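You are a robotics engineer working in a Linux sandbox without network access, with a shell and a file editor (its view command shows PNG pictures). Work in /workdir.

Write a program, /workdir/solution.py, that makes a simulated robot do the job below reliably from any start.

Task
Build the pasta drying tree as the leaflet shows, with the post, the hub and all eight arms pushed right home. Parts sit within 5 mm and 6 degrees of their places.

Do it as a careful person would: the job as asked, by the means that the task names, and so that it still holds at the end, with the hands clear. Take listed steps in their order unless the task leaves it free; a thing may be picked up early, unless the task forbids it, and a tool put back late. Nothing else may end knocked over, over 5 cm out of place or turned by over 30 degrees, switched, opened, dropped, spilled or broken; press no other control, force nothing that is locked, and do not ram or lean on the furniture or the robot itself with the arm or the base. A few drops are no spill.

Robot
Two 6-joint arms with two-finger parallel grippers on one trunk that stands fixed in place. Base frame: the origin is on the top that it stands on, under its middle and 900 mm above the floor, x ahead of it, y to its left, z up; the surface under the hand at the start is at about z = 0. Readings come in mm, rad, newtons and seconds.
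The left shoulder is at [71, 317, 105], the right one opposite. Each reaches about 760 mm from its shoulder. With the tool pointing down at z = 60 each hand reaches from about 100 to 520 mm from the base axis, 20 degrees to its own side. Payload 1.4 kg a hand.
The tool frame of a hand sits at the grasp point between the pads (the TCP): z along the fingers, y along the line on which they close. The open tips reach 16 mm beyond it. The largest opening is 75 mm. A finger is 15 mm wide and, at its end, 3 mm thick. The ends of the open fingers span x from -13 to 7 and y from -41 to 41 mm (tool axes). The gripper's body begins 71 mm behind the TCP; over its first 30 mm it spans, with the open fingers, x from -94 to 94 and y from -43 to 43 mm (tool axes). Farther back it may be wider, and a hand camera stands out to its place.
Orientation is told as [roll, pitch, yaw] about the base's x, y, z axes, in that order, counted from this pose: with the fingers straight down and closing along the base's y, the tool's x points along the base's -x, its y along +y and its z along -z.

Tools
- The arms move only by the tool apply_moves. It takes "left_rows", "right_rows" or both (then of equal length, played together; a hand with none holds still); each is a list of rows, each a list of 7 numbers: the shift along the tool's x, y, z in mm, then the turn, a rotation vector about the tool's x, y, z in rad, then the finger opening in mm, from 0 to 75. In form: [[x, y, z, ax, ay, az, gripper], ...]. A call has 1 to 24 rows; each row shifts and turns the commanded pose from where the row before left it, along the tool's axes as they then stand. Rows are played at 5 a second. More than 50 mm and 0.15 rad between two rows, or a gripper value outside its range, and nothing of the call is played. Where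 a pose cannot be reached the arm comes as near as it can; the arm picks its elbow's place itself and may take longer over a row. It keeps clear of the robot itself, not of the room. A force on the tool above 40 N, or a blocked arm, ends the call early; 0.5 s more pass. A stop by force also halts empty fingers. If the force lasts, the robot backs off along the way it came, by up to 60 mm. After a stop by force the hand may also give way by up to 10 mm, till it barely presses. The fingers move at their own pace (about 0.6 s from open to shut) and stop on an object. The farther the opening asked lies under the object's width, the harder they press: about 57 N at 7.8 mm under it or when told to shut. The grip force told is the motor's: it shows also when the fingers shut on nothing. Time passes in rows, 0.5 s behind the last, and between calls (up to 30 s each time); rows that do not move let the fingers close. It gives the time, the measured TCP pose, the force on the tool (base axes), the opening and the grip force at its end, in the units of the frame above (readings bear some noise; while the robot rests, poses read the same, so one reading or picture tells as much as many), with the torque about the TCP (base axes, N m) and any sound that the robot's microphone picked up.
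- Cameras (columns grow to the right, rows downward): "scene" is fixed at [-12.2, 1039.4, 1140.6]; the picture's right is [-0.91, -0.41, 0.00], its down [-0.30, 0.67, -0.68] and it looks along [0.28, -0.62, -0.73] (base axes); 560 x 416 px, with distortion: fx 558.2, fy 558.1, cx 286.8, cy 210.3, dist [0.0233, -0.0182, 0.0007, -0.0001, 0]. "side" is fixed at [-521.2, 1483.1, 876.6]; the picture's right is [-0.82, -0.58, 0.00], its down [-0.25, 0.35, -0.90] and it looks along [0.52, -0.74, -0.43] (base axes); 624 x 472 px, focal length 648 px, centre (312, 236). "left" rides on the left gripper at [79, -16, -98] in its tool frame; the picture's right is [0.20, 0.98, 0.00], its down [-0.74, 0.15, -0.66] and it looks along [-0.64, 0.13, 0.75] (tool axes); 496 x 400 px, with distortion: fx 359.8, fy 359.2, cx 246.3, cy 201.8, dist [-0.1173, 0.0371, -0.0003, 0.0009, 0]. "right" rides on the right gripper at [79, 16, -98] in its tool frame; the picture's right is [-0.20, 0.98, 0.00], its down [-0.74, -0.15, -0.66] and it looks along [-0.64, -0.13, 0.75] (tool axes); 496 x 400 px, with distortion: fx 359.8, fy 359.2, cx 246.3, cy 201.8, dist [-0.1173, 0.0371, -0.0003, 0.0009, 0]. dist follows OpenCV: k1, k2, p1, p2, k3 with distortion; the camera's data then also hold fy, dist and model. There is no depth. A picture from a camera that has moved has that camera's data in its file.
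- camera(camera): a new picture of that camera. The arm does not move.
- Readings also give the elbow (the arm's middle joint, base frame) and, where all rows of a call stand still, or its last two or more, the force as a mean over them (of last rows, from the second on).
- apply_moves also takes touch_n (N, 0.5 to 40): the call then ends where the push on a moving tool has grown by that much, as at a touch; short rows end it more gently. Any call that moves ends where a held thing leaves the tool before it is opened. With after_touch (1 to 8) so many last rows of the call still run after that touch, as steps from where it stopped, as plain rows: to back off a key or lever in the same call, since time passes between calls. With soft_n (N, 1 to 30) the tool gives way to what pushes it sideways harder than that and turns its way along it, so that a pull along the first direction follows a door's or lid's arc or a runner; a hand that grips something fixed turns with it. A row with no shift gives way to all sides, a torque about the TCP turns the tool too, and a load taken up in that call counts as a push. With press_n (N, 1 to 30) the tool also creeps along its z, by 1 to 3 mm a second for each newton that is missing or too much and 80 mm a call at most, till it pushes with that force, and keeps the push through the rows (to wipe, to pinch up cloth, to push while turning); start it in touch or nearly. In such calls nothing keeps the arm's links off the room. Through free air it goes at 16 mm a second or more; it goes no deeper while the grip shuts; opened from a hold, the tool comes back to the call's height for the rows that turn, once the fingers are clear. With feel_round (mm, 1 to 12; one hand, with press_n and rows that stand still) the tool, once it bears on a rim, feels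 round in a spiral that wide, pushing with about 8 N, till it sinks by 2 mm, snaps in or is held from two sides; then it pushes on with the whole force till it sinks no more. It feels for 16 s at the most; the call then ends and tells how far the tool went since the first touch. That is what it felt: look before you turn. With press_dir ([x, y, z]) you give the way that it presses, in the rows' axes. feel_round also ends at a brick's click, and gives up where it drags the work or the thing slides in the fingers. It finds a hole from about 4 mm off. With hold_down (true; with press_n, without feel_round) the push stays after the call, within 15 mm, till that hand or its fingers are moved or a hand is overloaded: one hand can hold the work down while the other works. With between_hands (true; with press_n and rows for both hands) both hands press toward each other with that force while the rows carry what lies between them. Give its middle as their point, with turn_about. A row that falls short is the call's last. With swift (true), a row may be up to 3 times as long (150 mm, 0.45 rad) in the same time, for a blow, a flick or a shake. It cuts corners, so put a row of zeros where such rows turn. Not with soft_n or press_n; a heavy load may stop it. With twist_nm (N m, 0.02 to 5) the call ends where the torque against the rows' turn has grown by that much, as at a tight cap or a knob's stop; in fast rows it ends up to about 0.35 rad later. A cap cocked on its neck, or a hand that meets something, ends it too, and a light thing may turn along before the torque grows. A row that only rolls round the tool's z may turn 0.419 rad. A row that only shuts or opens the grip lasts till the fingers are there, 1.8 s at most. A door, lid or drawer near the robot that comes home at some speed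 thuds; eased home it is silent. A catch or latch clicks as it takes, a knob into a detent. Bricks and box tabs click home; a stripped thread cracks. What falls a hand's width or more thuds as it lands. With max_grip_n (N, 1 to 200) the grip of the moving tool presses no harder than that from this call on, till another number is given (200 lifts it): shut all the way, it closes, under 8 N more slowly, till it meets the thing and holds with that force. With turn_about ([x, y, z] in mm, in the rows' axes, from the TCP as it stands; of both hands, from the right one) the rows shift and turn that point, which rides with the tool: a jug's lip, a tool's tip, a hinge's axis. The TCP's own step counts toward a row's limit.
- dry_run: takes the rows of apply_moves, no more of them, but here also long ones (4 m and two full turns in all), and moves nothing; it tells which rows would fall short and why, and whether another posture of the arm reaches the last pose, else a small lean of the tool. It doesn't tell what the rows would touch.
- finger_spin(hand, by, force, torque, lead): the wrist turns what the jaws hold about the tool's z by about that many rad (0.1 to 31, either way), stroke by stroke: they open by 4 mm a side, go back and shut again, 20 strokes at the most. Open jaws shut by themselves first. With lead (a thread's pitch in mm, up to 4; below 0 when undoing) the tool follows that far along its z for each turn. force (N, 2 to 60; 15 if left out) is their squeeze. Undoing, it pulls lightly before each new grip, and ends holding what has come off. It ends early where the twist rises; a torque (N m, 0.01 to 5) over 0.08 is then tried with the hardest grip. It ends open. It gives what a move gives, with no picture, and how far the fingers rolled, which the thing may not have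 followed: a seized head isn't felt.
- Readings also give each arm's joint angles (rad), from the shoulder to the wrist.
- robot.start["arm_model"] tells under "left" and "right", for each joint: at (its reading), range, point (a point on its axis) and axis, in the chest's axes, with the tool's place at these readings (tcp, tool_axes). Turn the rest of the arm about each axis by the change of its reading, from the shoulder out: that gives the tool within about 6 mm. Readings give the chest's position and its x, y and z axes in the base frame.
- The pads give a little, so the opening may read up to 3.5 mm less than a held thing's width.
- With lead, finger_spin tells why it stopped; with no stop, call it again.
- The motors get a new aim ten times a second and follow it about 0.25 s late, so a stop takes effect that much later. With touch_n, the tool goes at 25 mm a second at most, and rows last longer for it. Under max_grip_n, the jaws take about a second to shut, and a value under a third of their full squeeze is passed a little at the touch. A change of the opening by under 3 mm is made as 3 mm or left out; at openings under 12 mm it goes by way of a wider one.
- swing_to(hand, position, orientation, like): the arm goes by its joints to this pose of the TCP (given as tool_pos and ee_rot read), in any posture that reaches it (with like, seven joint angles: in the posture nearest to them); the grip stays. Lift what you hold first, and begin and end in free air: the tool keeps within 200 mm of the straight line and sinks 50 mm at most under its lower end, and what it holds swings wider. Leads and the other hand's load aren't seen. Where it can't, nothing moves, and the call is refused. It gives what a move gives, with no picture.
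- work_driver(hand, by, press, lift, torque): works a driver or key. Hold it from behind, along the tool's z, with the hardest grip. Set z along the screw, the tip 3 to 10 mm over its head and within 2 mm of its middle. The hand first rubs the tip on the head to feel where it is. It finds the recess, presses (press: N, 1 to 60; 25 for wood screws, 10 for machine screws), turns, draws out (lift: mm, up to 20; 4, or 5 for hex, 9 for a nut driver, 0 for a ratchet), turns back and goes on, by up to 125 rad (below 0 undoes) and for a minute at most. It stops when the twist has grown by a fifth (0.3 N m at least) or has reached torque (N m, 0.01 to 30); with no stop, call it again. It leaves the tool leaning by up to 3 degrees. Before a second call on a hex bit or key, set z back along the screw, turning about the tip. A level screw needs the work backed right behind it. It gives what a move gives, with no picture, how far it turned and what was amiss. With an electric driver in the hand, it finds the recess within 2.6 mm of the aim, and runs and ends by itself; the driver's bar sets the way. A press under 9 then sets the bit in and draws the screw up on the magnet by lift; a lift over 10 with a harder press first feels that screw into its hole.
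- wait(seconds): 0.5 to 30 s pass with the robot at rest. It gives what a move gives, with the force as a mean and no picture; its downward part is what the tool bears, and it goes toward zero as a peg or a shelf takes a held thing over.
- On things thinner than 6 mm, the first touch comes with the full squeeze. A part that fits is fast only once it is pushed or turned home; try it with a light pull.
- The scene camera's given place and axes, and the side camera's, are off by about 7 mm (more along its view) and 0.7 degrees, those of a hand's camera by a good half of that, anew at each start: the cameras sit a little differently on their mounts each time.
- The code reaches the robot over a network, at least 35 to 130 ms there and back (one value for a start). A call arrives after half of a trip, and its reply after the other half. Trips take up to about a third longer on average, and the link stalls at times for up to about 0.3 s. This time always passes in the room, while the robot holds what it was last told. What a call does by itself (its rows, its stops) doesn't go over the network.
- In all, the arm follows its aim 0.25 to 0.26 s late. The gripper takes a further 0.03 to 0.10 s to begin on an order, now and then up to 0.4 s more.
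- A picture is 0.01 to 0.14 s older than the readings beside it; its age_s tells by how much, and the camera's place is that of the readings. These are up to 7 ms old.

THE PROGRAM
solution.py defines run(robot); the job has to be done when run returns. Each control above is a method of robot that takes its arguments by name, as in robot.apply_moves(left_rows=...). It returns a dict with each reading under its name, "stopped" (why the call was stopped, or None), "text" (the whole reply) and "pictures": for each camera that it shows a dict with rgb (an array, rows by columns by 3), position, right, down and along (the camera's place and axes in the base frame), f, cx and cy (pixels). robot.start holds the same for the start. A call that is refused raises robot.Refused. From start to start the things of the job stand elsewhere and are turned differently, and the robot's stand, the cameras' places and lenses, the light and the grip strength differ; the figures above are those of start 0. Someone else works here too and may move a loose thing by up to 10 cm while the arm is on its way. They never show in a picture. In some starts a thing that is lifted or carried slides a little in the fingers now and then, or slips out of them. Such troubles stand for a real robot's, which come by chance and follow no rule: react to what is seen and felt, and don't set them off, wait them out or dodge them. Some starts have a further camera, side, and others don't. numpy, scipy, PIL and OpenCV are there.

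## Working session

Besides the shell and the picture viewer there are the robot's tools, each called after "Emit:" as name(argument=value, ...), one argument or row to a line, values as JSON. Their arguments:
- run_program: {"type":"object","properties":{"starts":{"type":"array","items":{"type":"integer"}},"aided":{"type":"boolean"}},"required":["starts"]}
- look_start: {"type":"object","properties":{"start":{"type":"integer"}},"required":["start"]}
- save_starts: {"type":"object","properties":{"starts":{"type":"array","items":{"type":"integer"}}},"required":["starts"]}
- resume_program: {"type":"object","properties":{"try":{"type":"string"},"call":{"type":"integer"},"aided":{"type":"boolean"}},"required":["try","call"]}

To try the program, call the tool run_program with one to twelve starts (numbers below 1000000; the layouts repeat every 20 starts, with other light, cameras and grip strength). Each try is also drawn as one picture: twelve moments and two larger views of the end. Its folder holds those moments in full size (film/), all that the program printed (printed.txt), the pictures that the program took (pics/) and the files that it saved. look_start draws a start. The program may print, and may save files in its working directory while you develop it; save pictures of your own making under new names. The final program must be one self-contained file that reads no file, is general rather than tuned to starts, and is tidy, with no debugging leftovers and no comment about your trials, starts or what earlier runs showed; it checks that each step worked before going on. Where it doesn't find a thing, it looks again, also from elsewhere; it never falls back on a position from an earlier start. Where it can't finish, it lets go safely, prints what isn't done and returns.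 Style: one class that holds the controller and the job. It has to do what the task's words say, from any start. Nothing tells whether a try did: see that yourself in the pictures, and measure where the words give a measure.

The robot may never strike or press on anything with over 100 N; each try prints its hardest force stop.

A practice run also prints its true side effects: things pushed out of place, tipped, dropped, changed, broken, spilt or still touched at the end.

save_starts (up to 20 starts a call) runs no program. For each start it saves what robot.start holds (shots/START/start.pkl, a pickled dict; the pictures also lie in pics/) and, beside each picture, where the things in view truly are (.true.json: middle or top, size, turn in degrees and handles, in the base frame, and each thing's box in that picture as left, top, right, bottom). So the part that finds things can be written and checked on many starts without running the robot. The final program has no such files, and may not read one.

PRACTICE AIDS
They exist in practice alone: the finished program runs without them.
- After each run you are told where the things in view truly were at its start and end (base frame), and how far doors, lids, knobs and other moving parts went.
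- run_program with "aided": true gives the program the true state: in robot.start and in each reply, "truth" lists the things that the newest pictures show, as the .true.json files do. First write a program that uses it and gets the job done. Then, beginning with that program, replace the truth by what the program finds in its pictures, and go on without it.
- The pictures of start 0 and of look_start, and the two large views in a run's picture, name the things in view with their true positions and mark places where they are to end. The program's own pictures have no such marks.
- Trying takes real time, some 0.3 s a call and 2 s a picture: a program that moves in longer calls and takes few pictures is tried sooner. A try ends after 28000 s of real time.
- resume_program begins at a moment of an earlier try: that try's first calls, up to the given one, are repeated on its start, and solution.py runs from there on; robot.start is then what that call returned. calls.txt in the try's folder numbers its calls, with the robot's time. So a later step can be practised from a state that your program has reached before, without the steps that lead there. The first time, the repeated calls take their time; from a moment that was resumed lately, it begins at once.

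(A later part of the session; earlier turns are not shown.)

```bash
cd /workdir; cat src/4_job.py
```

```text
    # ---------------------------------------------------------------- finding the parts

    def scan(self, arm, patches):
        """Looks down on patches of the bench, as long as some part is missing."""
        if arm.held:
            return
        for x, y in patches:
            if len(self.known()) < len(self.parts):
                points = [[x + dx, y + dy, 20] for dx in (-150, -70, 0, 70, 150) for dy in (-55, 0, 55)]
                self.view(arm, points, 310, lambda rays: np.arccos(-rays[:, 2]))
        self.park(arm)

    def rise(self):
        """Learns from the own fingers how each camera sits, and lifts both hands off the bench."""
        for arm in self.arms:
            self.fit(self.shot(arm, self.robot.start['pictures'][arm.name]), [arm])
            self.follow(arm, np.array([arm.q - [0, 0.6, 0, 0, 0, 0]]), 25)

    def survey(self):
        """Finds the parts, and with them the errors of both arms."""
        self.scan(self.left, [(375, y) for y in (540, 420, 300, 180)])
        self.scan(self.right, [(375, y) for y in (230, 110, -10, -130)])
        self.search()

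    def measure_bench(self):
        """The area that is free of clutter ends a hand's width beyond the rods' places."""
        for rod in self.rods:
            if rod.T is not None and rod.parent is None:
                rod.origin = self.where(rod)
        spots = np.array([rod.origin[:3, 3] for rod in self.rods if rod.origin is not None])
        if len(spots) > 4:
            self.bench = np.array([[0, spots[:, 1].min() - 115],
                                   [np.median(spots[:, 0]) + ROD_HALF + 30, spots[:, 1].max() + 115]])

    @staticmethod
    def racked(T):
        """Whether a loose rod with this pose lies in a rack."""
        return T[2, 3] > BOARD + 11

    def search(self):
        """Looks for missing parts round their last places, then all over, from new places each time."""
        for part in self.parts:
            if part.T is None and part.last is not None:
                arm = min(self.arms, key=lambda arm: (bool(arm.held), norm(arm.links[0][:3, 3] - part.last)))
                self.scan(arm, [(min(part.last[0], 400), part.last[1] + dy) for dy in (0, -90, 90)])
        for x in (400, 280):
            aside = self.rng.uniform(-50, 50)
            self.scan(self.left, [(x, y + aside) for y in range(600, 150, -110)])
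            self.scan(self.right, [(x, y + aside) for y in range(-170, 280, 110)])

    def require(self, *parts):
        """Makes sure that the places of these parts are known."""
        if any(part.T is None for part in parts):
            self.search()
        for part in parts:
            if part.T is None:
                raise RuntimeError(f'the {part.kind} is not to be seen')

    # ---------------------------------------------------------------- choosing what comes next

    def make_places(self):
        """Where parts belong, with the leaflet's step. A place has several seats that look the
        same. The hub's holes don't tell how its socket is turned, so it has a row for each case."""
        turns = spin(Z, np.arange(8) * pi / 4)
        places = [('post', self.foot, 2, turns[None, ::2] @ shift((FOOT_HEIGHT + SHOULDER) * Z)),
                  ('hub', self.post, 3, np.array([turns[::2], turns[1::2]]) @ shift(SHOULDER * Z))]
        rolls = spin(Z, radians([[180 + turn for turn in sorted(range(-120, 121, 12), key=abs)]]))
        places += [('rod', self.hub, 4 + k % 2, T @ shift((ROD_HALF - HOLE_DEPTH) * Z) @ rolls)
                   for k, T in enumerate(HOLE_FRAMES)]
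        return [Rec(kind=kind, base=base, step=step, seats=seats, part=None, home=False, pushes=0,
                    trust=np.ones(2)) for kind, base, step, seats in places]

    def turns(self, part):
        """Renamings of a loose part's axes that leave it looking the same. Bars get their x up."""
        if part.kind == 'hub':
            return spin(Z, np.arange(8) * pi / 4)
        roll = upward(self.where(part))
        return spin(Z, roll - wrap(roll, pi / 2) * (part.kind == 'post')) @ spin(X, np.array([0, pi]))

    def rods_by(self, step, but=None):
        """Spheres round the rods that will be in the hub by the end of a step."""
        seats = [place.seats[0, 0] for place in self.places[2:] if place.step <= step and place is not but]
        return carry_balls(self.where(self.hub) @ np.array(seats), KIT['rod'].balls).reshape(-1, 4) if seats else ()

    def grasp_pose(self, part, grips):
        """Tool poses for grips on a part, raised where the fingertips would touch the ground."""
        tools = self.where(part) @ grips
        ground = min(BOARD, self.where(part)[2, 3] - 6) + 1.5
        tips = carry(tools, square(1, 16) * [6.5, KIT[part.kind].opening / 2, 1])[..., 2].min(-1)
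        return shift((ground - tips).clip(0)[..., None] * Z) @ tools

    def pick_room(self, arm, part, step):
        """Room for taking a loose part up, for each of its turns and grips. Grasps that are like
        one that has failed come last."""
        kit, turns = KIT[part.kind], self.turns(part)
        tools = self.grasp_pose(part, turns[:, None] @ kit.grips)
        loose = [other for other in self.known() if other.parent is None and other.kind == 'rod']
        room = self.margin(arm, np.stack([tools, tools @ shift(-70 * Z), shift(60 * Z) @ tools], -3),
                           ignore=loose + [part], width=kit.opening, alone=True, extra=self.rods_by(step))
        hand = self.hand_balls(arm, kit.opening)
        hands = carry_balls(tools, hand)
        close = np.minimum(self.part_gap(hands, [part]), self.part_gap(hands[..., hand[:, 2] < -70, :]) - 8)
        if part.kind == 'rod' and self.racked(self.where(part)):
            close = np.minimum(close, self.between(hands, carry_balls(self.where(part) @ turns[0], RACK_RAILS)))
        room = np.minimum(room, 15 * close)
        if part.kind == 'post':  # held far from its middle, it may sag in the fingers
            room = np.minimum(room, 400 / (abs(kit.grips[:, 2, 3]) + 1))
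        for T in self.shunned:
            like = norm((tools - T)[..., :3, :] * [50, 50, 50, 1], axis=(-1, -2)) < 25
            room[like] = np.minimum(room[like], 3 + room[like] / 10)
        return room

    def seat_room(self, arm, place, seats, grips):
        """Room for putting a part in and drawing the hand back, for these seats and grips."""
        kit, seats = KIT[place.kind], self.where(place.base) @ seats
        stops = [seats @ shift(out * Z) @ grips for out in (-kit.give, max(kit.depth + 14, 0.6 * kit.hover))]
        room = self.margin(arm, np.stack(stops + [seats @ grips @ shift(-35 * Z)], -3), width=kit.width + 22,
                           ignore=[place.part, place.base if place.kind == 'hub' else None], alone=True,
                           extra=self.rods_by(place.step, place))
        if place.kind == 'rod':  # close to its own shoulder, the other hand can hardly watch
            apart = norm((seats - self.other(arm).links[0])[..., :2, 3], axis=-1)
            room = np.minimum(room, (apart / 2 - 110).clip(2))
        return room

    def grip_rooms(self, place):
        """Room for putting a part into a place, for each hand and grip."""
        grips = KIT[place.kind].grips[:, None, None]
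        return np.array([self.seat_room(arm, place, place.seats, grips) for arm in self.arms]).max(3).min(2)

    def choose(self):
        """The next job in the leaflet's order, for the part nearest to the tree. All rods are
        matched with holes, arms and grips at once, so that none is left without room."""
        first = min((place for place in self.places if not place.part), key=lambda place: place.step)
        places = [place for place in self.places if place.kind == first.kind and not place.part]
        if any(part.T is None for part in self.parts if part.kind == first.kind):
            self.search()
        self.require(first.base)
        self.measure_bench()
        parts = [part for part in self.known() if part.kind == first.kind and part.parent is None]
        if not parts:
            raise RuntimeError(f'there is no {first.kind} to be seen')
        parts.sort(key=lambda part: norm((self.where(part) - self.where(self.foot))[:3, 3]))
        grips = KIT[first.kind].grips
        picks = {step: np.array([[self.pick_room(arm, part, 0 if (part, step) == (parts[0], first.step) else step)
                                  for arm in self.arms] for part in parts])
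                 for step in {place.step for place in places}}
        rooms = []
        for place in places:
            pick, seat = picks[place.step], self.grip_rooms(place)[:, None]
            room = np.minimum(pick, seat) + 0.1 * np.minimum(pick + seat, 60)
            rooms.append(np.minimum(room, 3 + (room - 3) * place.trust[:, None, None]))
        best = np.max(rooms, (2, 3, 4))
        matched = list(zip(*linear_sum_assignment(np.exp(-best.clip(-50) / 5))))
        stand, astray = self.places[0], norm((self.where(self.foot) - WORKPLACE)[:2, 3]) > 25
        if stand.home and stand.pushes < 4 and astray and min(best[pair] for pair in matched) < 7:
            stand.pushes += 1
            return self.choose_again(stand)  # which draws the tree back to the workplace
        pairs = [(i, k) for i, k in np.argwhere(best > 3) if places[i].step == first.step]
        if pairs:
            i, k = min(pairs, key=lambda pair: (pair not in matched, pair[1], -best[pair]))
            place, part, room = places[i], parts[k], rooms[i][k]
        else:  # the part is first laid down somewhere else
            place, part, room = first, parts[0], picks[first.step][0]
        if room.max() < 3:
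            self.forget(part)  # so that it is looked at afresh
            raise RuntimeError(f'no hand can take the {part.kind} up')
        side, turn, grip = np.unravel_index(room.argmax(), room.shape)
        self.attach(part, None, self.turns(part)[turn])
        self.tell('job', part.kind, self.parts.index(part), self.where(part)[:3, 3], 'place', self.places.index(place), self.arms[side].name, grips[grip][:3, 3], grips[grip][:3, 2], 'direct' if pairs else 'DETOUR', room.max().round(1))
        return Rec(part=part, place=place, arm=self.arms[side], grip=grips[grip], seat=None, setbacks=0,
                   detour=not pairs, again=False)

    def choose_again(self, place):
        """The job of pushing a part home that stands out of its seat."""
        part, kit, hand = place.part, KIT[place.kind], self.hand_balls(self.left, 46)
        grips = kit.grips[self.between(carry_balls(kit.grips, hand[hand[:, 2] < -70]), kit.balls) > 7]
        tools = self.where(place.base) @ place.seats[0] @ grips[:, None]
        rooms = np.array([np.minimum(self.seat_room(arm, place, place.seats[0], grips[:, None]),
                                     self.elbow_room(arm, tools)) for arm in self.arms])
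        if rooms.max() < 3:
            raise RuntimeError(f'no hand can get at the {part.kind} to push it home')
        side, grip, seat = np.unravel_index(rooms.argmax(), rooms.shape)
        self.attach(part, place.base, spin(Z, untwist(inv(part.T) @ place.seats[0, seat])[5]))
        place.home = False
        self.tell('job again', part.kind, self.places.index(place), self.arms[side].name, rooms.max())
        return Rec(part=part, place=place, arm=self.arms[side], grip=grips[grip], seat=place.seats[0, seat],
                   setbacks=0, detour=False, again=True)

    def tell(self, *words):
        pass

    # ---------------------------------------------------------------- picking

    def reach(self, arm, part, grip, opening):
        """Brings the open fingers round a part, looking twice on the way that it is still there."""
        start, away = self.where(part), 35 if part.parent else 70
        self.park(self.other(arm))
        self.fingers(arm, opening)
        self.go(arm, self.aim(arm, self.grasp_pose(part, grip) @ shift(-away * Z)))
        for back in (0.4 * away, 4):
            self.look(arm)
            if part.T is None or norm((self.where(part) - start)[:3] * [60, 60, 60, 1]) > 22:
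                raise RuntimeError(f'the {part.kind} has been moved')
            self.slide(arm, self.grasp_pose(part, grip) @ shift(-back * Z), 10)
        self.servo(arm, self.grasp_pose(part, grip))

    def pick(self, job):
        """Takes the job's part, and lifts a loose one."""
        arm, part, kit, loose = job.arm, job.part, KIT[job.part.kind], job.part.parent is None
        self.reach(arm, part, job.grip, kit.opening if loose else kit.width + 22)
        if loose:
            part.origin, job.grasp = self.where(part), self.where(arm)
        self.take(job)
        if loose:
            self.slide(arm, shift(60 * Z) @ self.where(arm))
            self.shake(part, 1)
            self.look(arm)

    def take(self, job):
        """Shuts the fingers, which bring the part into their middle plane."""
        arm, part, opening = job.arm, job.part, job.arm.grip
        self.fingers(arm, 0)
        if abs(arm.width - KIT[part.kind].width + 1) > 3:
            self.shunned.append(self.where(arm))
            self.fingers(arm, opening)
            self.slide(arm, self.where(arm) @ shift(-50 * Z))
            self.shake(part, 3)
            self.look(arm)
            raise RuntimeError(f'the fingers missed the {part.kind}')
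        slip = untwist(inv(self.where(arm)) @ self.where(part) @ job.grip) * [1, 0, 1, 0, 1, 0]
        self.put(part, arm, twist(slip) @ inv(job.grip), 0, 0)
        self.loosen(part, [2, 0.25, 2], [0.6, 2, 0.6], about=job.grip)
        arm.held, job.place.part = part, None

    def free_spots(self, part):
        """Poses in which a held part could lie on the board, nearest first to where it came from."""
        kit, ((_, y0), (x1, y1)) = KIT[part.kind], self.bench
        ways = np.mgrid[-240:121:24, -288:289:24, :1].reshape(3, -1).T
        spots = shift(ways[np.argsort(norm(ways, axis=1))]) @ part.origin
        spots[1:, 2, 3] = BOARD + (part.kind != 'hub') * kit.width / 2
        balls = carry_balls(spots, kit.balls)
        free = ((balls[..., :2] > [x1 - 310, y0 + 80]) & (balls[..., :2] < [x1 - 20, y1 - 80])).all((1, 2))
        for rod in self.rods:
            if rod.origin is not None and self.racked(rod.origin):
                free &= self.between(balls, carry_balls(rod.origin @ spin(Z, upward(rod.origin)), RACK_RAILS)) > 5
        free[0] = True
        free &= self.part_gap(balls) > 6
        return spots[free] if free.any() else spots[:1]

    def choose_spot(self, job):
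        """The nearest spot for the held part from which a hand can well bring it to its place."""
        part, place, options = job.part, job.place, []
        seat = 0 if place.base.T is None else self.grip_rooms(place)[:, None]
        for spot in self.free_spots(part):
            spots = spot @ inv(place.seats[0, 0]) @ place.seats[0]
            tools = spots @ inv(part.T)
            room = self.margin(job.arm, shift(np.outer([30, 50], Z)) @ tools[:, None], alone=True)
< truncated lines 259-410 >
...ther the held part's leading end is in its seat, or against the rim."""
        if job.seat is None or job.place.base.T is None:
            return False
        miss = self.miss(job.part, job.place)
        return norm(miss[:2]) < 15 and -15 < miss[2] < KIT[job.part.kind].depth + 1

    def wiggle(self, job, out, stuck=False):
        """Moves the part along its seat's axis till it is this far out, swaying it in a figure of
        eight. The tree is so light that a part which rubs would tip it over rather than slide.
        A part that is stuck sways wider, and a square joint is then also turned to and fro."""
        arm, seat = job.arm, self.seat_pose(job)
        start = (inv(seat) @ self.frames(arm, arm.goal)[6] @ job.part.T)[2, 3]
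        turn = radians(6) * (stuck and job.part.kind != 'rod')
        cycles = max(round(abs(out - start) / 3.2), 5 if turn else 3)
        t = np.arange(1, 8 * cycles + 1) / 8
        sway = (1.4 if stuck and not turn else 1) * np.c_[2.5 * np.sin(2 * pi * t), 2 * np.sin(pi * t), 0 * t]
        sway = sway @ (self.where(job.place.base) @ job.place.seats[0, 0])[:3, :3].T
        way = shift(np.outer(start + (out - start) * t / cycles, Z)) @ spin(Z, turn * np.sin(2 * pi * t / cycles))
        q = self.aim(arm, shift(sway) @ seat @ way @ inv(job.part.T))
        q = np.vstack([arm.goal, q[self.slack(arm, q) > 0]])
        arm.goal = q[-1]
        self.play(arm, np.clip(np.vstack([q, q[-1]]) + arm.trim, *arm.limits + [[0.004], [-0.004]]))

    def lag(self, job):
        """How far the part is out of its seat while it leans on the tree. The filter isn't told."""
        before, tree = self.snapshot(), self.family(self.foot)
        for part in tree[:3]:
            self.loosen(part, 2 if part is self.foot else 0.2, 1.5, shift(KIT[part.kind].lead * Z))
        self.loosen(job.part, [1.5, 1.5, 1], 1)
        seen = self.fit(self.snap(self.other(job.arm)), tree + [job.part])[0]
        lag = self.miss(job.part, job.place)
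        self.restore(before)
        self.tell('   lag', lag, self.miss(job.part, job.place), job.part in seen, job.place.base in seen)
        return lag[2]

    def enter(self, job):
        """Pushes the part past the rim, then home, and tells whether it is well in. How deep it
        sits is seen best when it has been let go."""
        kit = KIT[job.part.kind]
        stages = [(kit.depth - 7 - kit.give, kit.depth - 5, kit.depth - 4), (-kit.give, 2.5, kit.depth - 12)]
        if job.again:
            self.wiggle(job, -kit.give - 1, stuck=True)
        for out, good, worst in stages:
            if self.miss(job.part, job.place)[2] > out + 3:
                self.wiggle(job, out)
                if self.lag(job) > good:
                    self.wiggle(job, out - 2, stuck=True)
                    if self.lag(job) > worst:
                        return False
        self.slide(job.arm, self.tool_for(job, -1), 4)
        return True

    def back_out(self, job):
        self.wiggle(job, KIT[job.part.kind].depth + 8)
        self.settle(4)

    def rest(self, place, out=0, turn=0):
        """Takes a part to rest in its seat, this far out and turned this far within the joint's play."""
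        part, rod = place.part, place.kind == 'rod'
        lead = ROD_PIVOT if rod else shift((KIT[place.kind].lead + 10) * Z)
        T = lead @ spin(Y, -DROOP) @ inv(lead) if rod else spin(Z, np.clip(wrap(turn, pi / 2), -0.03, 0.03))
        self.put(part, place.base, place.seats[0, 0] @ shift(out * Z) @ T, 0, 0)
        self.loosen(part, 0.3, [3, 1.2, 0] if rod else [0.4, 0.4, 1], lead)

    def settle(self, mm):
        """After a push the tree stands upright again, but may have slid, and turned in its joints."""
        self.shake(self.foot, mm)
        for place in self.places[:2]:
            if place.home:
                self.rest(place, turn=untwist(inv(place.seats[0, 0]) @ place.part.T)[5])

    def draw_foot(self, job):
        """Slides and turns the foot, by its post, as near to the workplace as there is room."""
        foot, shares = self.where(self.foot), np.linspace(0.2, 1, 5)
        turn = np.clip(wrap(untwist(inv(foot) @ WORKPLACE)[5], pi / 2), -0.3, 0.3)
        x, y, turned = np.mgrid[-100:151:10, -150:151:10, 0:2].reshape(3, -1)
        ways = np.c_[x, y, 0 * x]
        cost = norm(ways - (WORKPLACE - foot)[:3, 3], axis=1) + np.hypot(x, y) / 10 - 200 * abs(turn) * turned
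        for k in np.argsort(cost):
            if norm(ways[k]) < 15 and abs(turn * turned[k]) < 0.05:
                return
            feet = shift(np.outer(shares, ways[k])) @ foot @ spin(Z, shares * turn * turned[k])
            rims = carry_balls(feet, KIT['foot'].balls)
            gaps, tools = self.part_gap(rims, [self.foot]), feet @ inv(foot) @ self.where(job.arm)
            tools = np.concatenate([tools, tools[-1:] @ shift(-35 * Z)])
            if (gaps.min() > min(gaps[0] - 1, 35) and gaps[-1] > 15
                    and rims[-1, :, 0].max() < self.bench[1, 0] - 35
                    and self.margin(job.arm, tools, width=55, ignore=[self.foot], alone=True) > 8):
                break
        self.park(self.other(job.arm))
        self.foot.T = feet[-1]
        self.loosen(self.foot, [4, 4, 0], 0.9 * Z)
        self.slide(job.arm, self.tool_for(job, 0), 3)

    def let_go(self, job):
        """Leaves the part in its seat and draws the hand back."""
        arm, part, place, kit = job.arm, job.part, job.place, KIT[job.part.kind]
        arm.held, place.part, self.job = None, part, None
        place.pushes += 1
        self.rest(place)
        self.settle(1.5)
        self.fingers(arm, kit.width + 22)
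        self.slide(arm, self.where(arm) @ shift(-35 * Z), 6)

    def give_up(self, job):
        """Leaves the held part in its seat if it is well in, and else lays it back on the bench."""
        if self.engaged(job):
            if self.lag(job) < KIT[job.part.kind].depth - 12:
                return self.let_go(job)
            self.back_out(job)
        self.set_down(job)

    # ---------------------------------------------------------------- checking

    def inspect(self, places):
        """Looks till it is known how deep the parts sit in these places. A part that is gone is
        forgotten. One that stands out gets another push, which is the job that this gives."""
        used, confirmed = [np.zeros(3)], []

        def spread(place):
            return np.sqrt(np.trace(self.doubt(place.part, place.base, Z))) + (place.part not in confirmed)

        def dislike(rays):
            return (2 * (rays @ self.where(worst.part)[:3, 2]) ** 2 + ((rays @ np.transpose(used)) ** 6).sum(1)
                    + 3 * abs(rays[:, 2] - rays[:, 2].clip(*(-0.6, -0.35) if worst.kind == 'post' else (-1, 0.7))))

        for place in places:
            if place.kind == 'rod':
                self.rest(place, max(self.miss(place.part, place)[2], 0))
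            self.loosen(place.part, 3 * Z, 0)
        arms = sorted(self.arms, key=lambda arm: norm(self.eye(arm)[:3, 3] - self.where(places[0].part)[:3, 3]))
        for k in range(5 + len(places)):
            worst, arm = max(places, key=spread), arms[(k + 1) % 2]
            if spread(worst) < 0.8:
                break
            confirmed += self.watch(arm, worst.part, worst.base, dislike) if k else self.look(arm)
            used.append(unit(self.where(worst.part)[:3, 3] - self.eye(arm)[:3, 3]))
        job = None
        for place in places:
            out = self.miss(place.part, place)[2] + 2 * max(spread(place) - 1.5, 0)
            self.tell('   inspect', self.places.index(place), k, round(out, 1), round(spread(place), 2), place.part.absent)
            if place.part.absent > 2 and not place.base.absent:
                self.forget(place.part)
                place.part = None
            elif out < (2.6 if place.kind == 'rod' else 3.2):
                place.home = True
            elif place.pushes < 4:
                job = job or self.choose_again(place)
            elif out < 5:
                place.home = True
            else:
                raise RuntimeError(f'the {place.kind} does not go right home')
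        return job

    @staticmethod
    def aside(place):
        """How far the middle of a seated rod is to one side of its hole's axis."""
        return (inv(place.seats[0, 0]) @ place.part.T)[1, 3]

    def crooked(self, tolerance):
        self.tell('   aside', np.array([self.aside(place) for place in self.places[2:] if place.home]))
        return [place for place in self.places[2:] if place.home and abs(self.aside(place)) > tolerance]

    def choose_nudge(self, rod):
        """A hand and a grip for steering a seated rod: far out on it, with the fingers closing level."""
        tools = self.where(rod) @ NUDGES
        ways = np.stack([tools, tools @ shift(-35 * Z)], 1)
        rooms = np.array([np.minimum(self.margin(arm, ways, width=46, alone=True), self.elbow_room(arm, tools))
                          for arm in self.arms])
        merit = rooms.clip(None, 11) + NUDGES[:, 2, 3] / 20 - 5 * tools[:, 2, 1] ** 2 + rooms.clip(0) / 50
        side, best = np.unravel_index(np.where(rooms > 4, merit, -99).argmax(), rooms.shape)
        self.tell('straighten', [place.part for place in self.places].index(rod), self.arms[side].name, rooms[side, best].round(1), NUDGES[best, 2, 3], tools[best, :3, 2], tools[best, 2, 1].round(2))
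        if rooms[side, best] <= 4:
            raise RuntimeError('no hand can get at the rod to straighten it')
        return self.arms[side], NUDGES[best]

    def steer(self, arm, place, grip):
        """With the fingers close round a seated rod, swings it till it is seen in line with its hole.
        The first swing goes farther, by the gap to the finger that pushes and by what the rod gives."""
        rod = place.part
        pivot = self.where(rod) @ ROD_PIVOT
        middle, lever = -ROD_PIVOT[2, 3], (grip - ROD_PIVOT)[2, 3]
        for tries in range(3):
            aside = self.aside(place)
            self.tell('   nudge', round(aside, 2), arm.width, self.reply[arm.name + '_finger_force'])
            if abs(aside) < 0.8 + 0.2 * (tries > 0):
                return
            farther = np.sign(aside) * (tries == 0) * (1 / lever + 0.4 / middle)
            pivot = pivot @ spin(X, aside / middle + farther)
            tool = pivot @ inv(ROD_PIVOT) @ grip
            for k in range(8):
                self.servo(arm, tool)
                if abs((self.where(arm) - tool)[:3, 3] @ pivot[:3, 1]) < 0.5 + 0.1 * k:
                    break
            self.rest(place, self.miss(rod, place)[2])
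            self.look(arm)
            self.tell('   nudged', k, (self.where(arm) - tool)[:3, 3] @ pivot[:3, :3], round(self.aside(place), 2))

    def straighten(self, place):
        """Brings a rod into line with its hole, between fingers that do not quite shut."""
        arm, grip = self.choose_nudge(place.part)
        self.reach(arm, place.part, grip, 46)
        try:
            self.fingers(arm, KIT['rod'].width + 1.6)
            self.steer(arm, place, grip)
        finally:
            self.fingers(arm, 46)
            self.slide(arm, self.where(arm) @ shift(-35 * Z), 6)

    # ---------------------------------------------------------------- the whole job

    def advance(self):
        """Checks the parts put in last, or brings one more part into its place."""
        unchecked = [place for place in self.places if place.part and not place.home]
        if unchecked and not self.job:
            self.job = self.inspect(unchecked)
            return
        job = self.job = self.job or self.choose()
        if not job.arm.held:
            self.pick(job)
        if job.detour:
            return self.set_down(job)
        if job.setbacks > 2:
            job.place.trust[self.arms.index(job.arm)] /= 10  # the other hand may do better
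            return self.give_up(job)
        for _ in range(3):
            if not self.engaged(job):
                self.line_up(job)
            if self.enter(job):
                if job.part is self.post:
                    self.draw_foot(job)
                return self.let_go(job)
            self.back_out(job)
        raise RuntimeError(f'the {job.part.kind} does not go in')

    def recover(self):
        """After a setback: sees whether the part is still in the fingers."""
        self.note(self.robot.wait(seconds=1))
        job = self.job
        if job and job.arm.held and job.arm.width < KIT[job.part.kind].width - 5:
            if self.engaged(job):
                return self.let_go(job)
            self.forget(job.part)
            job.arm.held = None
        if job and job.arm.held:
            job.setbacks += 1
        else:
            self.job = None

    def attempt(self, step, *arguments):
        """Runs a step. If that goes wrong, it tells so and clears up."""
        for action in (lambda: step(*arguments), self.recover):
            try:
                return action()
            except Exception as trouble:
                print(f'Setback: {trouble}.')
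                self.tell('trouble', trouble)

    def work(self):
        """Goes on till all parts are home, or nothing more has been gained for some time."""
        most, idle = 0, 0
        while (count := sum(place.home for place in self.places)) < len(self.places) and idle < 14:
            most, idle = max(count, most), (idle + 1) * (count <= most)
            self.attempt(self.advance)

    def finish(self):
        """The holes have play, so the later rods may have shaken earlier ones loose or aside.
        All are checked again and put right, till a check finds nothing amiss."""
        for tolerance in (1.2, 1.5, 1.7, 2, np.inf):
            self.loosen(self.hub, 0, 2 * Z)
            for place in self.places[2:]:
                place.home = False
            self.work()
            crooked = self.crooked(tolerance)
            if not crooked:
                return
            for place in crooked:
                self.attempt(self.straighten, place)

    def free_hands(self):
        if self.job and self.job.arm.held:
            self.give_up(self.job)
        for arm in self.arms:
            self.park(arm)

    def build(self):
        self.attempt(self.rise)
        self.attempt(self.survey)
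        if len(self.known()) < len(self.parts):
            self.attempt(self.survey)
        self.work()
        if all(place.home for place in self.places):
            self.finish()
        for _ in range(3):
            self.attempt(self.free_hands)
        undone = [place.kind for place in self.places if not place.home]
        if undone:
            print('Not home: ' + ', '.join(f'{undone.count(kind)} x {kind}' for kind in KIT if kind in undone) + '.')
        if crooked := self.crooked(3):
            print(f'Not straight: {len(crooked)} x rod.')


def run(robot):
    TreeBuilder(robot).build()
```

```bash
cd /workdir; sed -n 255,415p src/4_job.py
```

```text
        for spot in self.free_spots(part):
            spots = spot @ inv(place.seats[0, 0]) @ place.seats[0]
            tools = spots @ inv(part.T)
            room = self.margin(job.arm, shift(np.outer([30, 50], Z)) @ tools[:, None], alone=True)
            later = -99
            if room.max() > 6:
                lying = Rec(kind=part.kind, parent=None, T=spot)
                later = np.minimum([self.pick_room(arm, lying, place.step) for arm in self.arms], seat).max()
            options.append((min(room.max(), 6), later, spots[(room.clip(None, 12) - tools[:, 2, 2]).argmax()]))
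            if later > (9 if len(options) > 1 or job.detour else 3):
                break
        return max(options, key=lambda option: option[:2])[2]

    def set_down(self, job):
        """Lays the held part back on the bench."""
        arm, part, spot = job.arm, job.part, self.choose_spot(job)
        self.tell('set down', spot[:3, 3])
        if hasattr(job, 'grasp'):
            self.shunned.append(job.grasp)
        self.park(self.other(arm))
        self.go(arm, self.aim(arm, shift(50 * Z) @ spot @ inv(part.T)))
        self.look(arm)
        self.slide(arm, shift(8 * Z) @ spot @ inv(part.T), 8)
        self.servo(arm, shift(Z) @ spot @ inv(part.T))
        self.fingers(arm, KIT[part.kind].opening)
        arm.held = self.job = None
        self.put(part, None, spot, 3, 3)
        self.slide(arm, self.where(arm) @ shift(-60 * Z))
        self.look(arm)

    # ---------------------------------------------------------------- lining up

    def seat_pose(self, job):
        return self.where(job.place.base) @ job.seat

    def tool_for(self, job, out):
        """The tool pose that holds the job's part this far out of its seat."""
        return self.seat_pose(job) @ shift(out * Z) @ inv(job.part.T)

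    def miss(self, part, place):
        """How far the part's leading point is beside and out of where it belongs."""
        lead = [KIT[part.kind].lead * Z]
        return (carry(inv(self.where(place.base) @ place.seats[0, 0]) @ self.where(part), lead) - lead)[0]

    def doubt(self, part, base, weights):
        """Covariance of the part's leading point against the base, weighted along the part's axes."""
        G, T = self.motion(part) - self.motion(base), self.where(part)
        J = G[:3] + np.cross(G[3:].T, carry(T, [KIT[part.kind].lead * Z])).T
        J = T[:3, :3] * weights @ T[:3, :3].T @ J
        return J @ self.cov @ J.T

    def hover(self, job, out):
        """Carries the part to the roomiest of its seats, stopping this far out if there is room."""
        self.require(job.place.base)
        seats = job.place.seats[0]
        room = self.seat_room(job.arm, job.place, seats, inv(job.part.T))
        self.tell('   seat room', room.max())
        if room.max() <= 0:
            self.set_down(job)
            raise RuntimeError(f'the {job.part.kind} sits badly in the fingers')
        job.seat = seats[room.argmax()]
        self.park(self.other(job.arm))
        outs = np.linspace(KIT[job.part.kind].depth + 14, out, 5)
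        tools = np.array([self.tool_for(job, out) for out in outs])
        room = self.margin(job.arm, tools[:, None], width=job.arm.width, alone=True, ignore=[job.place.base])
        best = (np.minimum.accumulate(room).clip(None, 10) + outs / 100).argmax()
        self.go(job.arm, *self.aim(job.arm, tools[[best, 0]]))

    def watch(self, arm, part, base, dislike, extra=()):
        """Has a free hand look at a part and its base."""
        post = [-130, -100, -30, 40] if part.parent in self.arms else [-90, 100, 120, 130, 140]
        marks = {'post': (post, ring(80, FOOT_HEIGHT, 6), 310),
                 'hub': ([0, 0, 20, 40, 60], np.outer([40, 90, 130], Z), 190),
                 'rod': ([-80, -55, 55, 85, 88], ring(HUB_RADIUS, 17, 5), 235)}
        levels, points, distance = marks[part.kind]
        own = np.vstack([np.outer(levels, Z)] + [ring(HUB_RADIUS, 0, 4)] * (part is self.hub))
        points = np.vstack([carry(self.where(part), own), carry(self.where(base), points)])
        return self.view(arm, points, distance, dislike, extra)

    def assist(self, job, dislike):
        """Has the other hand watch the job, out of the way that the working hand is to take."""
        way = [self.tool_for(job, 0), self.tool_for(job, 0) @ shift(-35 * Z), self.tool_for(job, 30)]
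        extra = np.concatenate(self.balls(job.arm, self.aim(job.arm, np.array(way)))[2:], 1).reshape(-1, 4)
        base = self.where(job.place.base)
        seen = self.watch(self.other(job.arm), job.part, job.place.base, dislike, extra)
        if job.place.base.T is None or norm((self.where(job.place.base) - base)[:3] * [20, 20, 20, 1]) > 25:
            raise RuntimeError(f'the {job.place.base.kind} has been moved')
        return seen

    def find_socket(self, job):
        """Looks under the held hub to learn how its square socket is turned."""
        for _ in range(4):
            if self.hub in self.assist(job, lambda rays: 3 * abs(rays[:, 2] - 0.62)):
                poses = self.hub.T @ spin(Z, np.array([0, pi / 4]))
                lead = self.best_pose(self.snap(self.other(job.arm)), self.hub, poses)
                self.tell('   socket', lead)
                if lead > 0.012:
                    return
        raise RuntimeError("the hub's socket is not to be seen")

    def sight(self, job):
        """Looks from two or more sides, till the part's place against its base is well known."""
        part, base, used, good = job.part, job.place.base, [np.zeros(3)], 0
        low, high = {'post': (-0.7, -0.35), 'hub': (-0.05, 0.5), 'rod': (-1, 0.6)}[part.kind]

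        def dislike(rays):
            C = self.doubt(part, base, [1, 1, 0.5])
            return (np.einsum('ni,ij,nj->n', rays, C, rays) / np.trace(C)
                    + 0.6 * (rays @ self.where(part)[:3, 2]) ** 2 + ((rays @ np.transpose(used)) ** 6).sum(1)
                    + 4 * abs(rays[:, 2] - rays[:, 2].clip(low, high)))

        for k in range(6):
            seen = self.assist(job, dislike)
            used.append(unit(self.seat_pose(job)[:3, 3] - self.eye(self.other(job.arm))[:3, 3]))
            good += part in seen and base in seen
            spread = np.sqrt(np.linalg.eigvalsh(self.doubt(part, base, [1, 1, 0.5])).max())
            self.tell('   sight', used[-1], good, round(spread, 2), self.miss(part, job.place))
            if good >= 2 and spread < 0.5 + 0.1 * k and part in seen and base in seen:
                return
        raise RuntimeError(f'the {part.kind} and its place are not seen well enough')

    def approach(self, job, out, tolerance):
        """Brings the part onto its way in, this far out of its seat. The joints stick and slip,
        so it asks for less the longer it takes."""
        for k in range(12):
            self.servo(job.arm, self.tool_for(job, out))
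            if norm(self.miss(job.part, job.place)[:2]) < tolerance * (1 + (k / 8) ** 2):
                return
        raise RuntimeError(f'the {job.part.kind} does not come into line')

    def line_up(self, job):
        """Brings the held part right in front of its seat."""
        arm, part, kit, job.again = job.arm, job.part, KIT[job.part.kind], False
        if part is self.hub:
            self.hover(job, kit.hover + 13)
            self.find_socket(job)
        self.hover(job, kit.hover)
        self.shake(part, 1.5)
        self.look(arm)
        self.sight(job)
        if self.seat_room(arm, job.place, job.seat[None], inv(part.T)) <= 0:
            raise RuntimeError(f'there is no room to push the {part.kind} home')
        self.slide(arm, self.tool_for(job, kit.depth + 16), 8)
        self.approach(job, kit.depth + 8, 1.5)
        self.shake(part, 0.5)
        for eye in (self.other(arm), arm):
            self.look(eye)
            if job.place.base.T is None or job.place.base.absent or part.absent:
                raise RuntimeError(f'the {part.kind} or its place has shifted')
        self.approach(job, kit.depth + 3.5, 0.7)
        self.tell('   ready', self.miss(part, job.place))

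    # ---------------------------------------------------------------- putting in

    def engaged(self, job):
        """Whether the held part's leading end is in its seat, or against the rim."""
        if job.seat is None or job.place.base.T is None:
            return False
        miss = self.miss(job.part, job.place)
        return norm(miss[:2]) < 15 and -15 < miss[2] < KIT[job.part.kind].depth + 1
```

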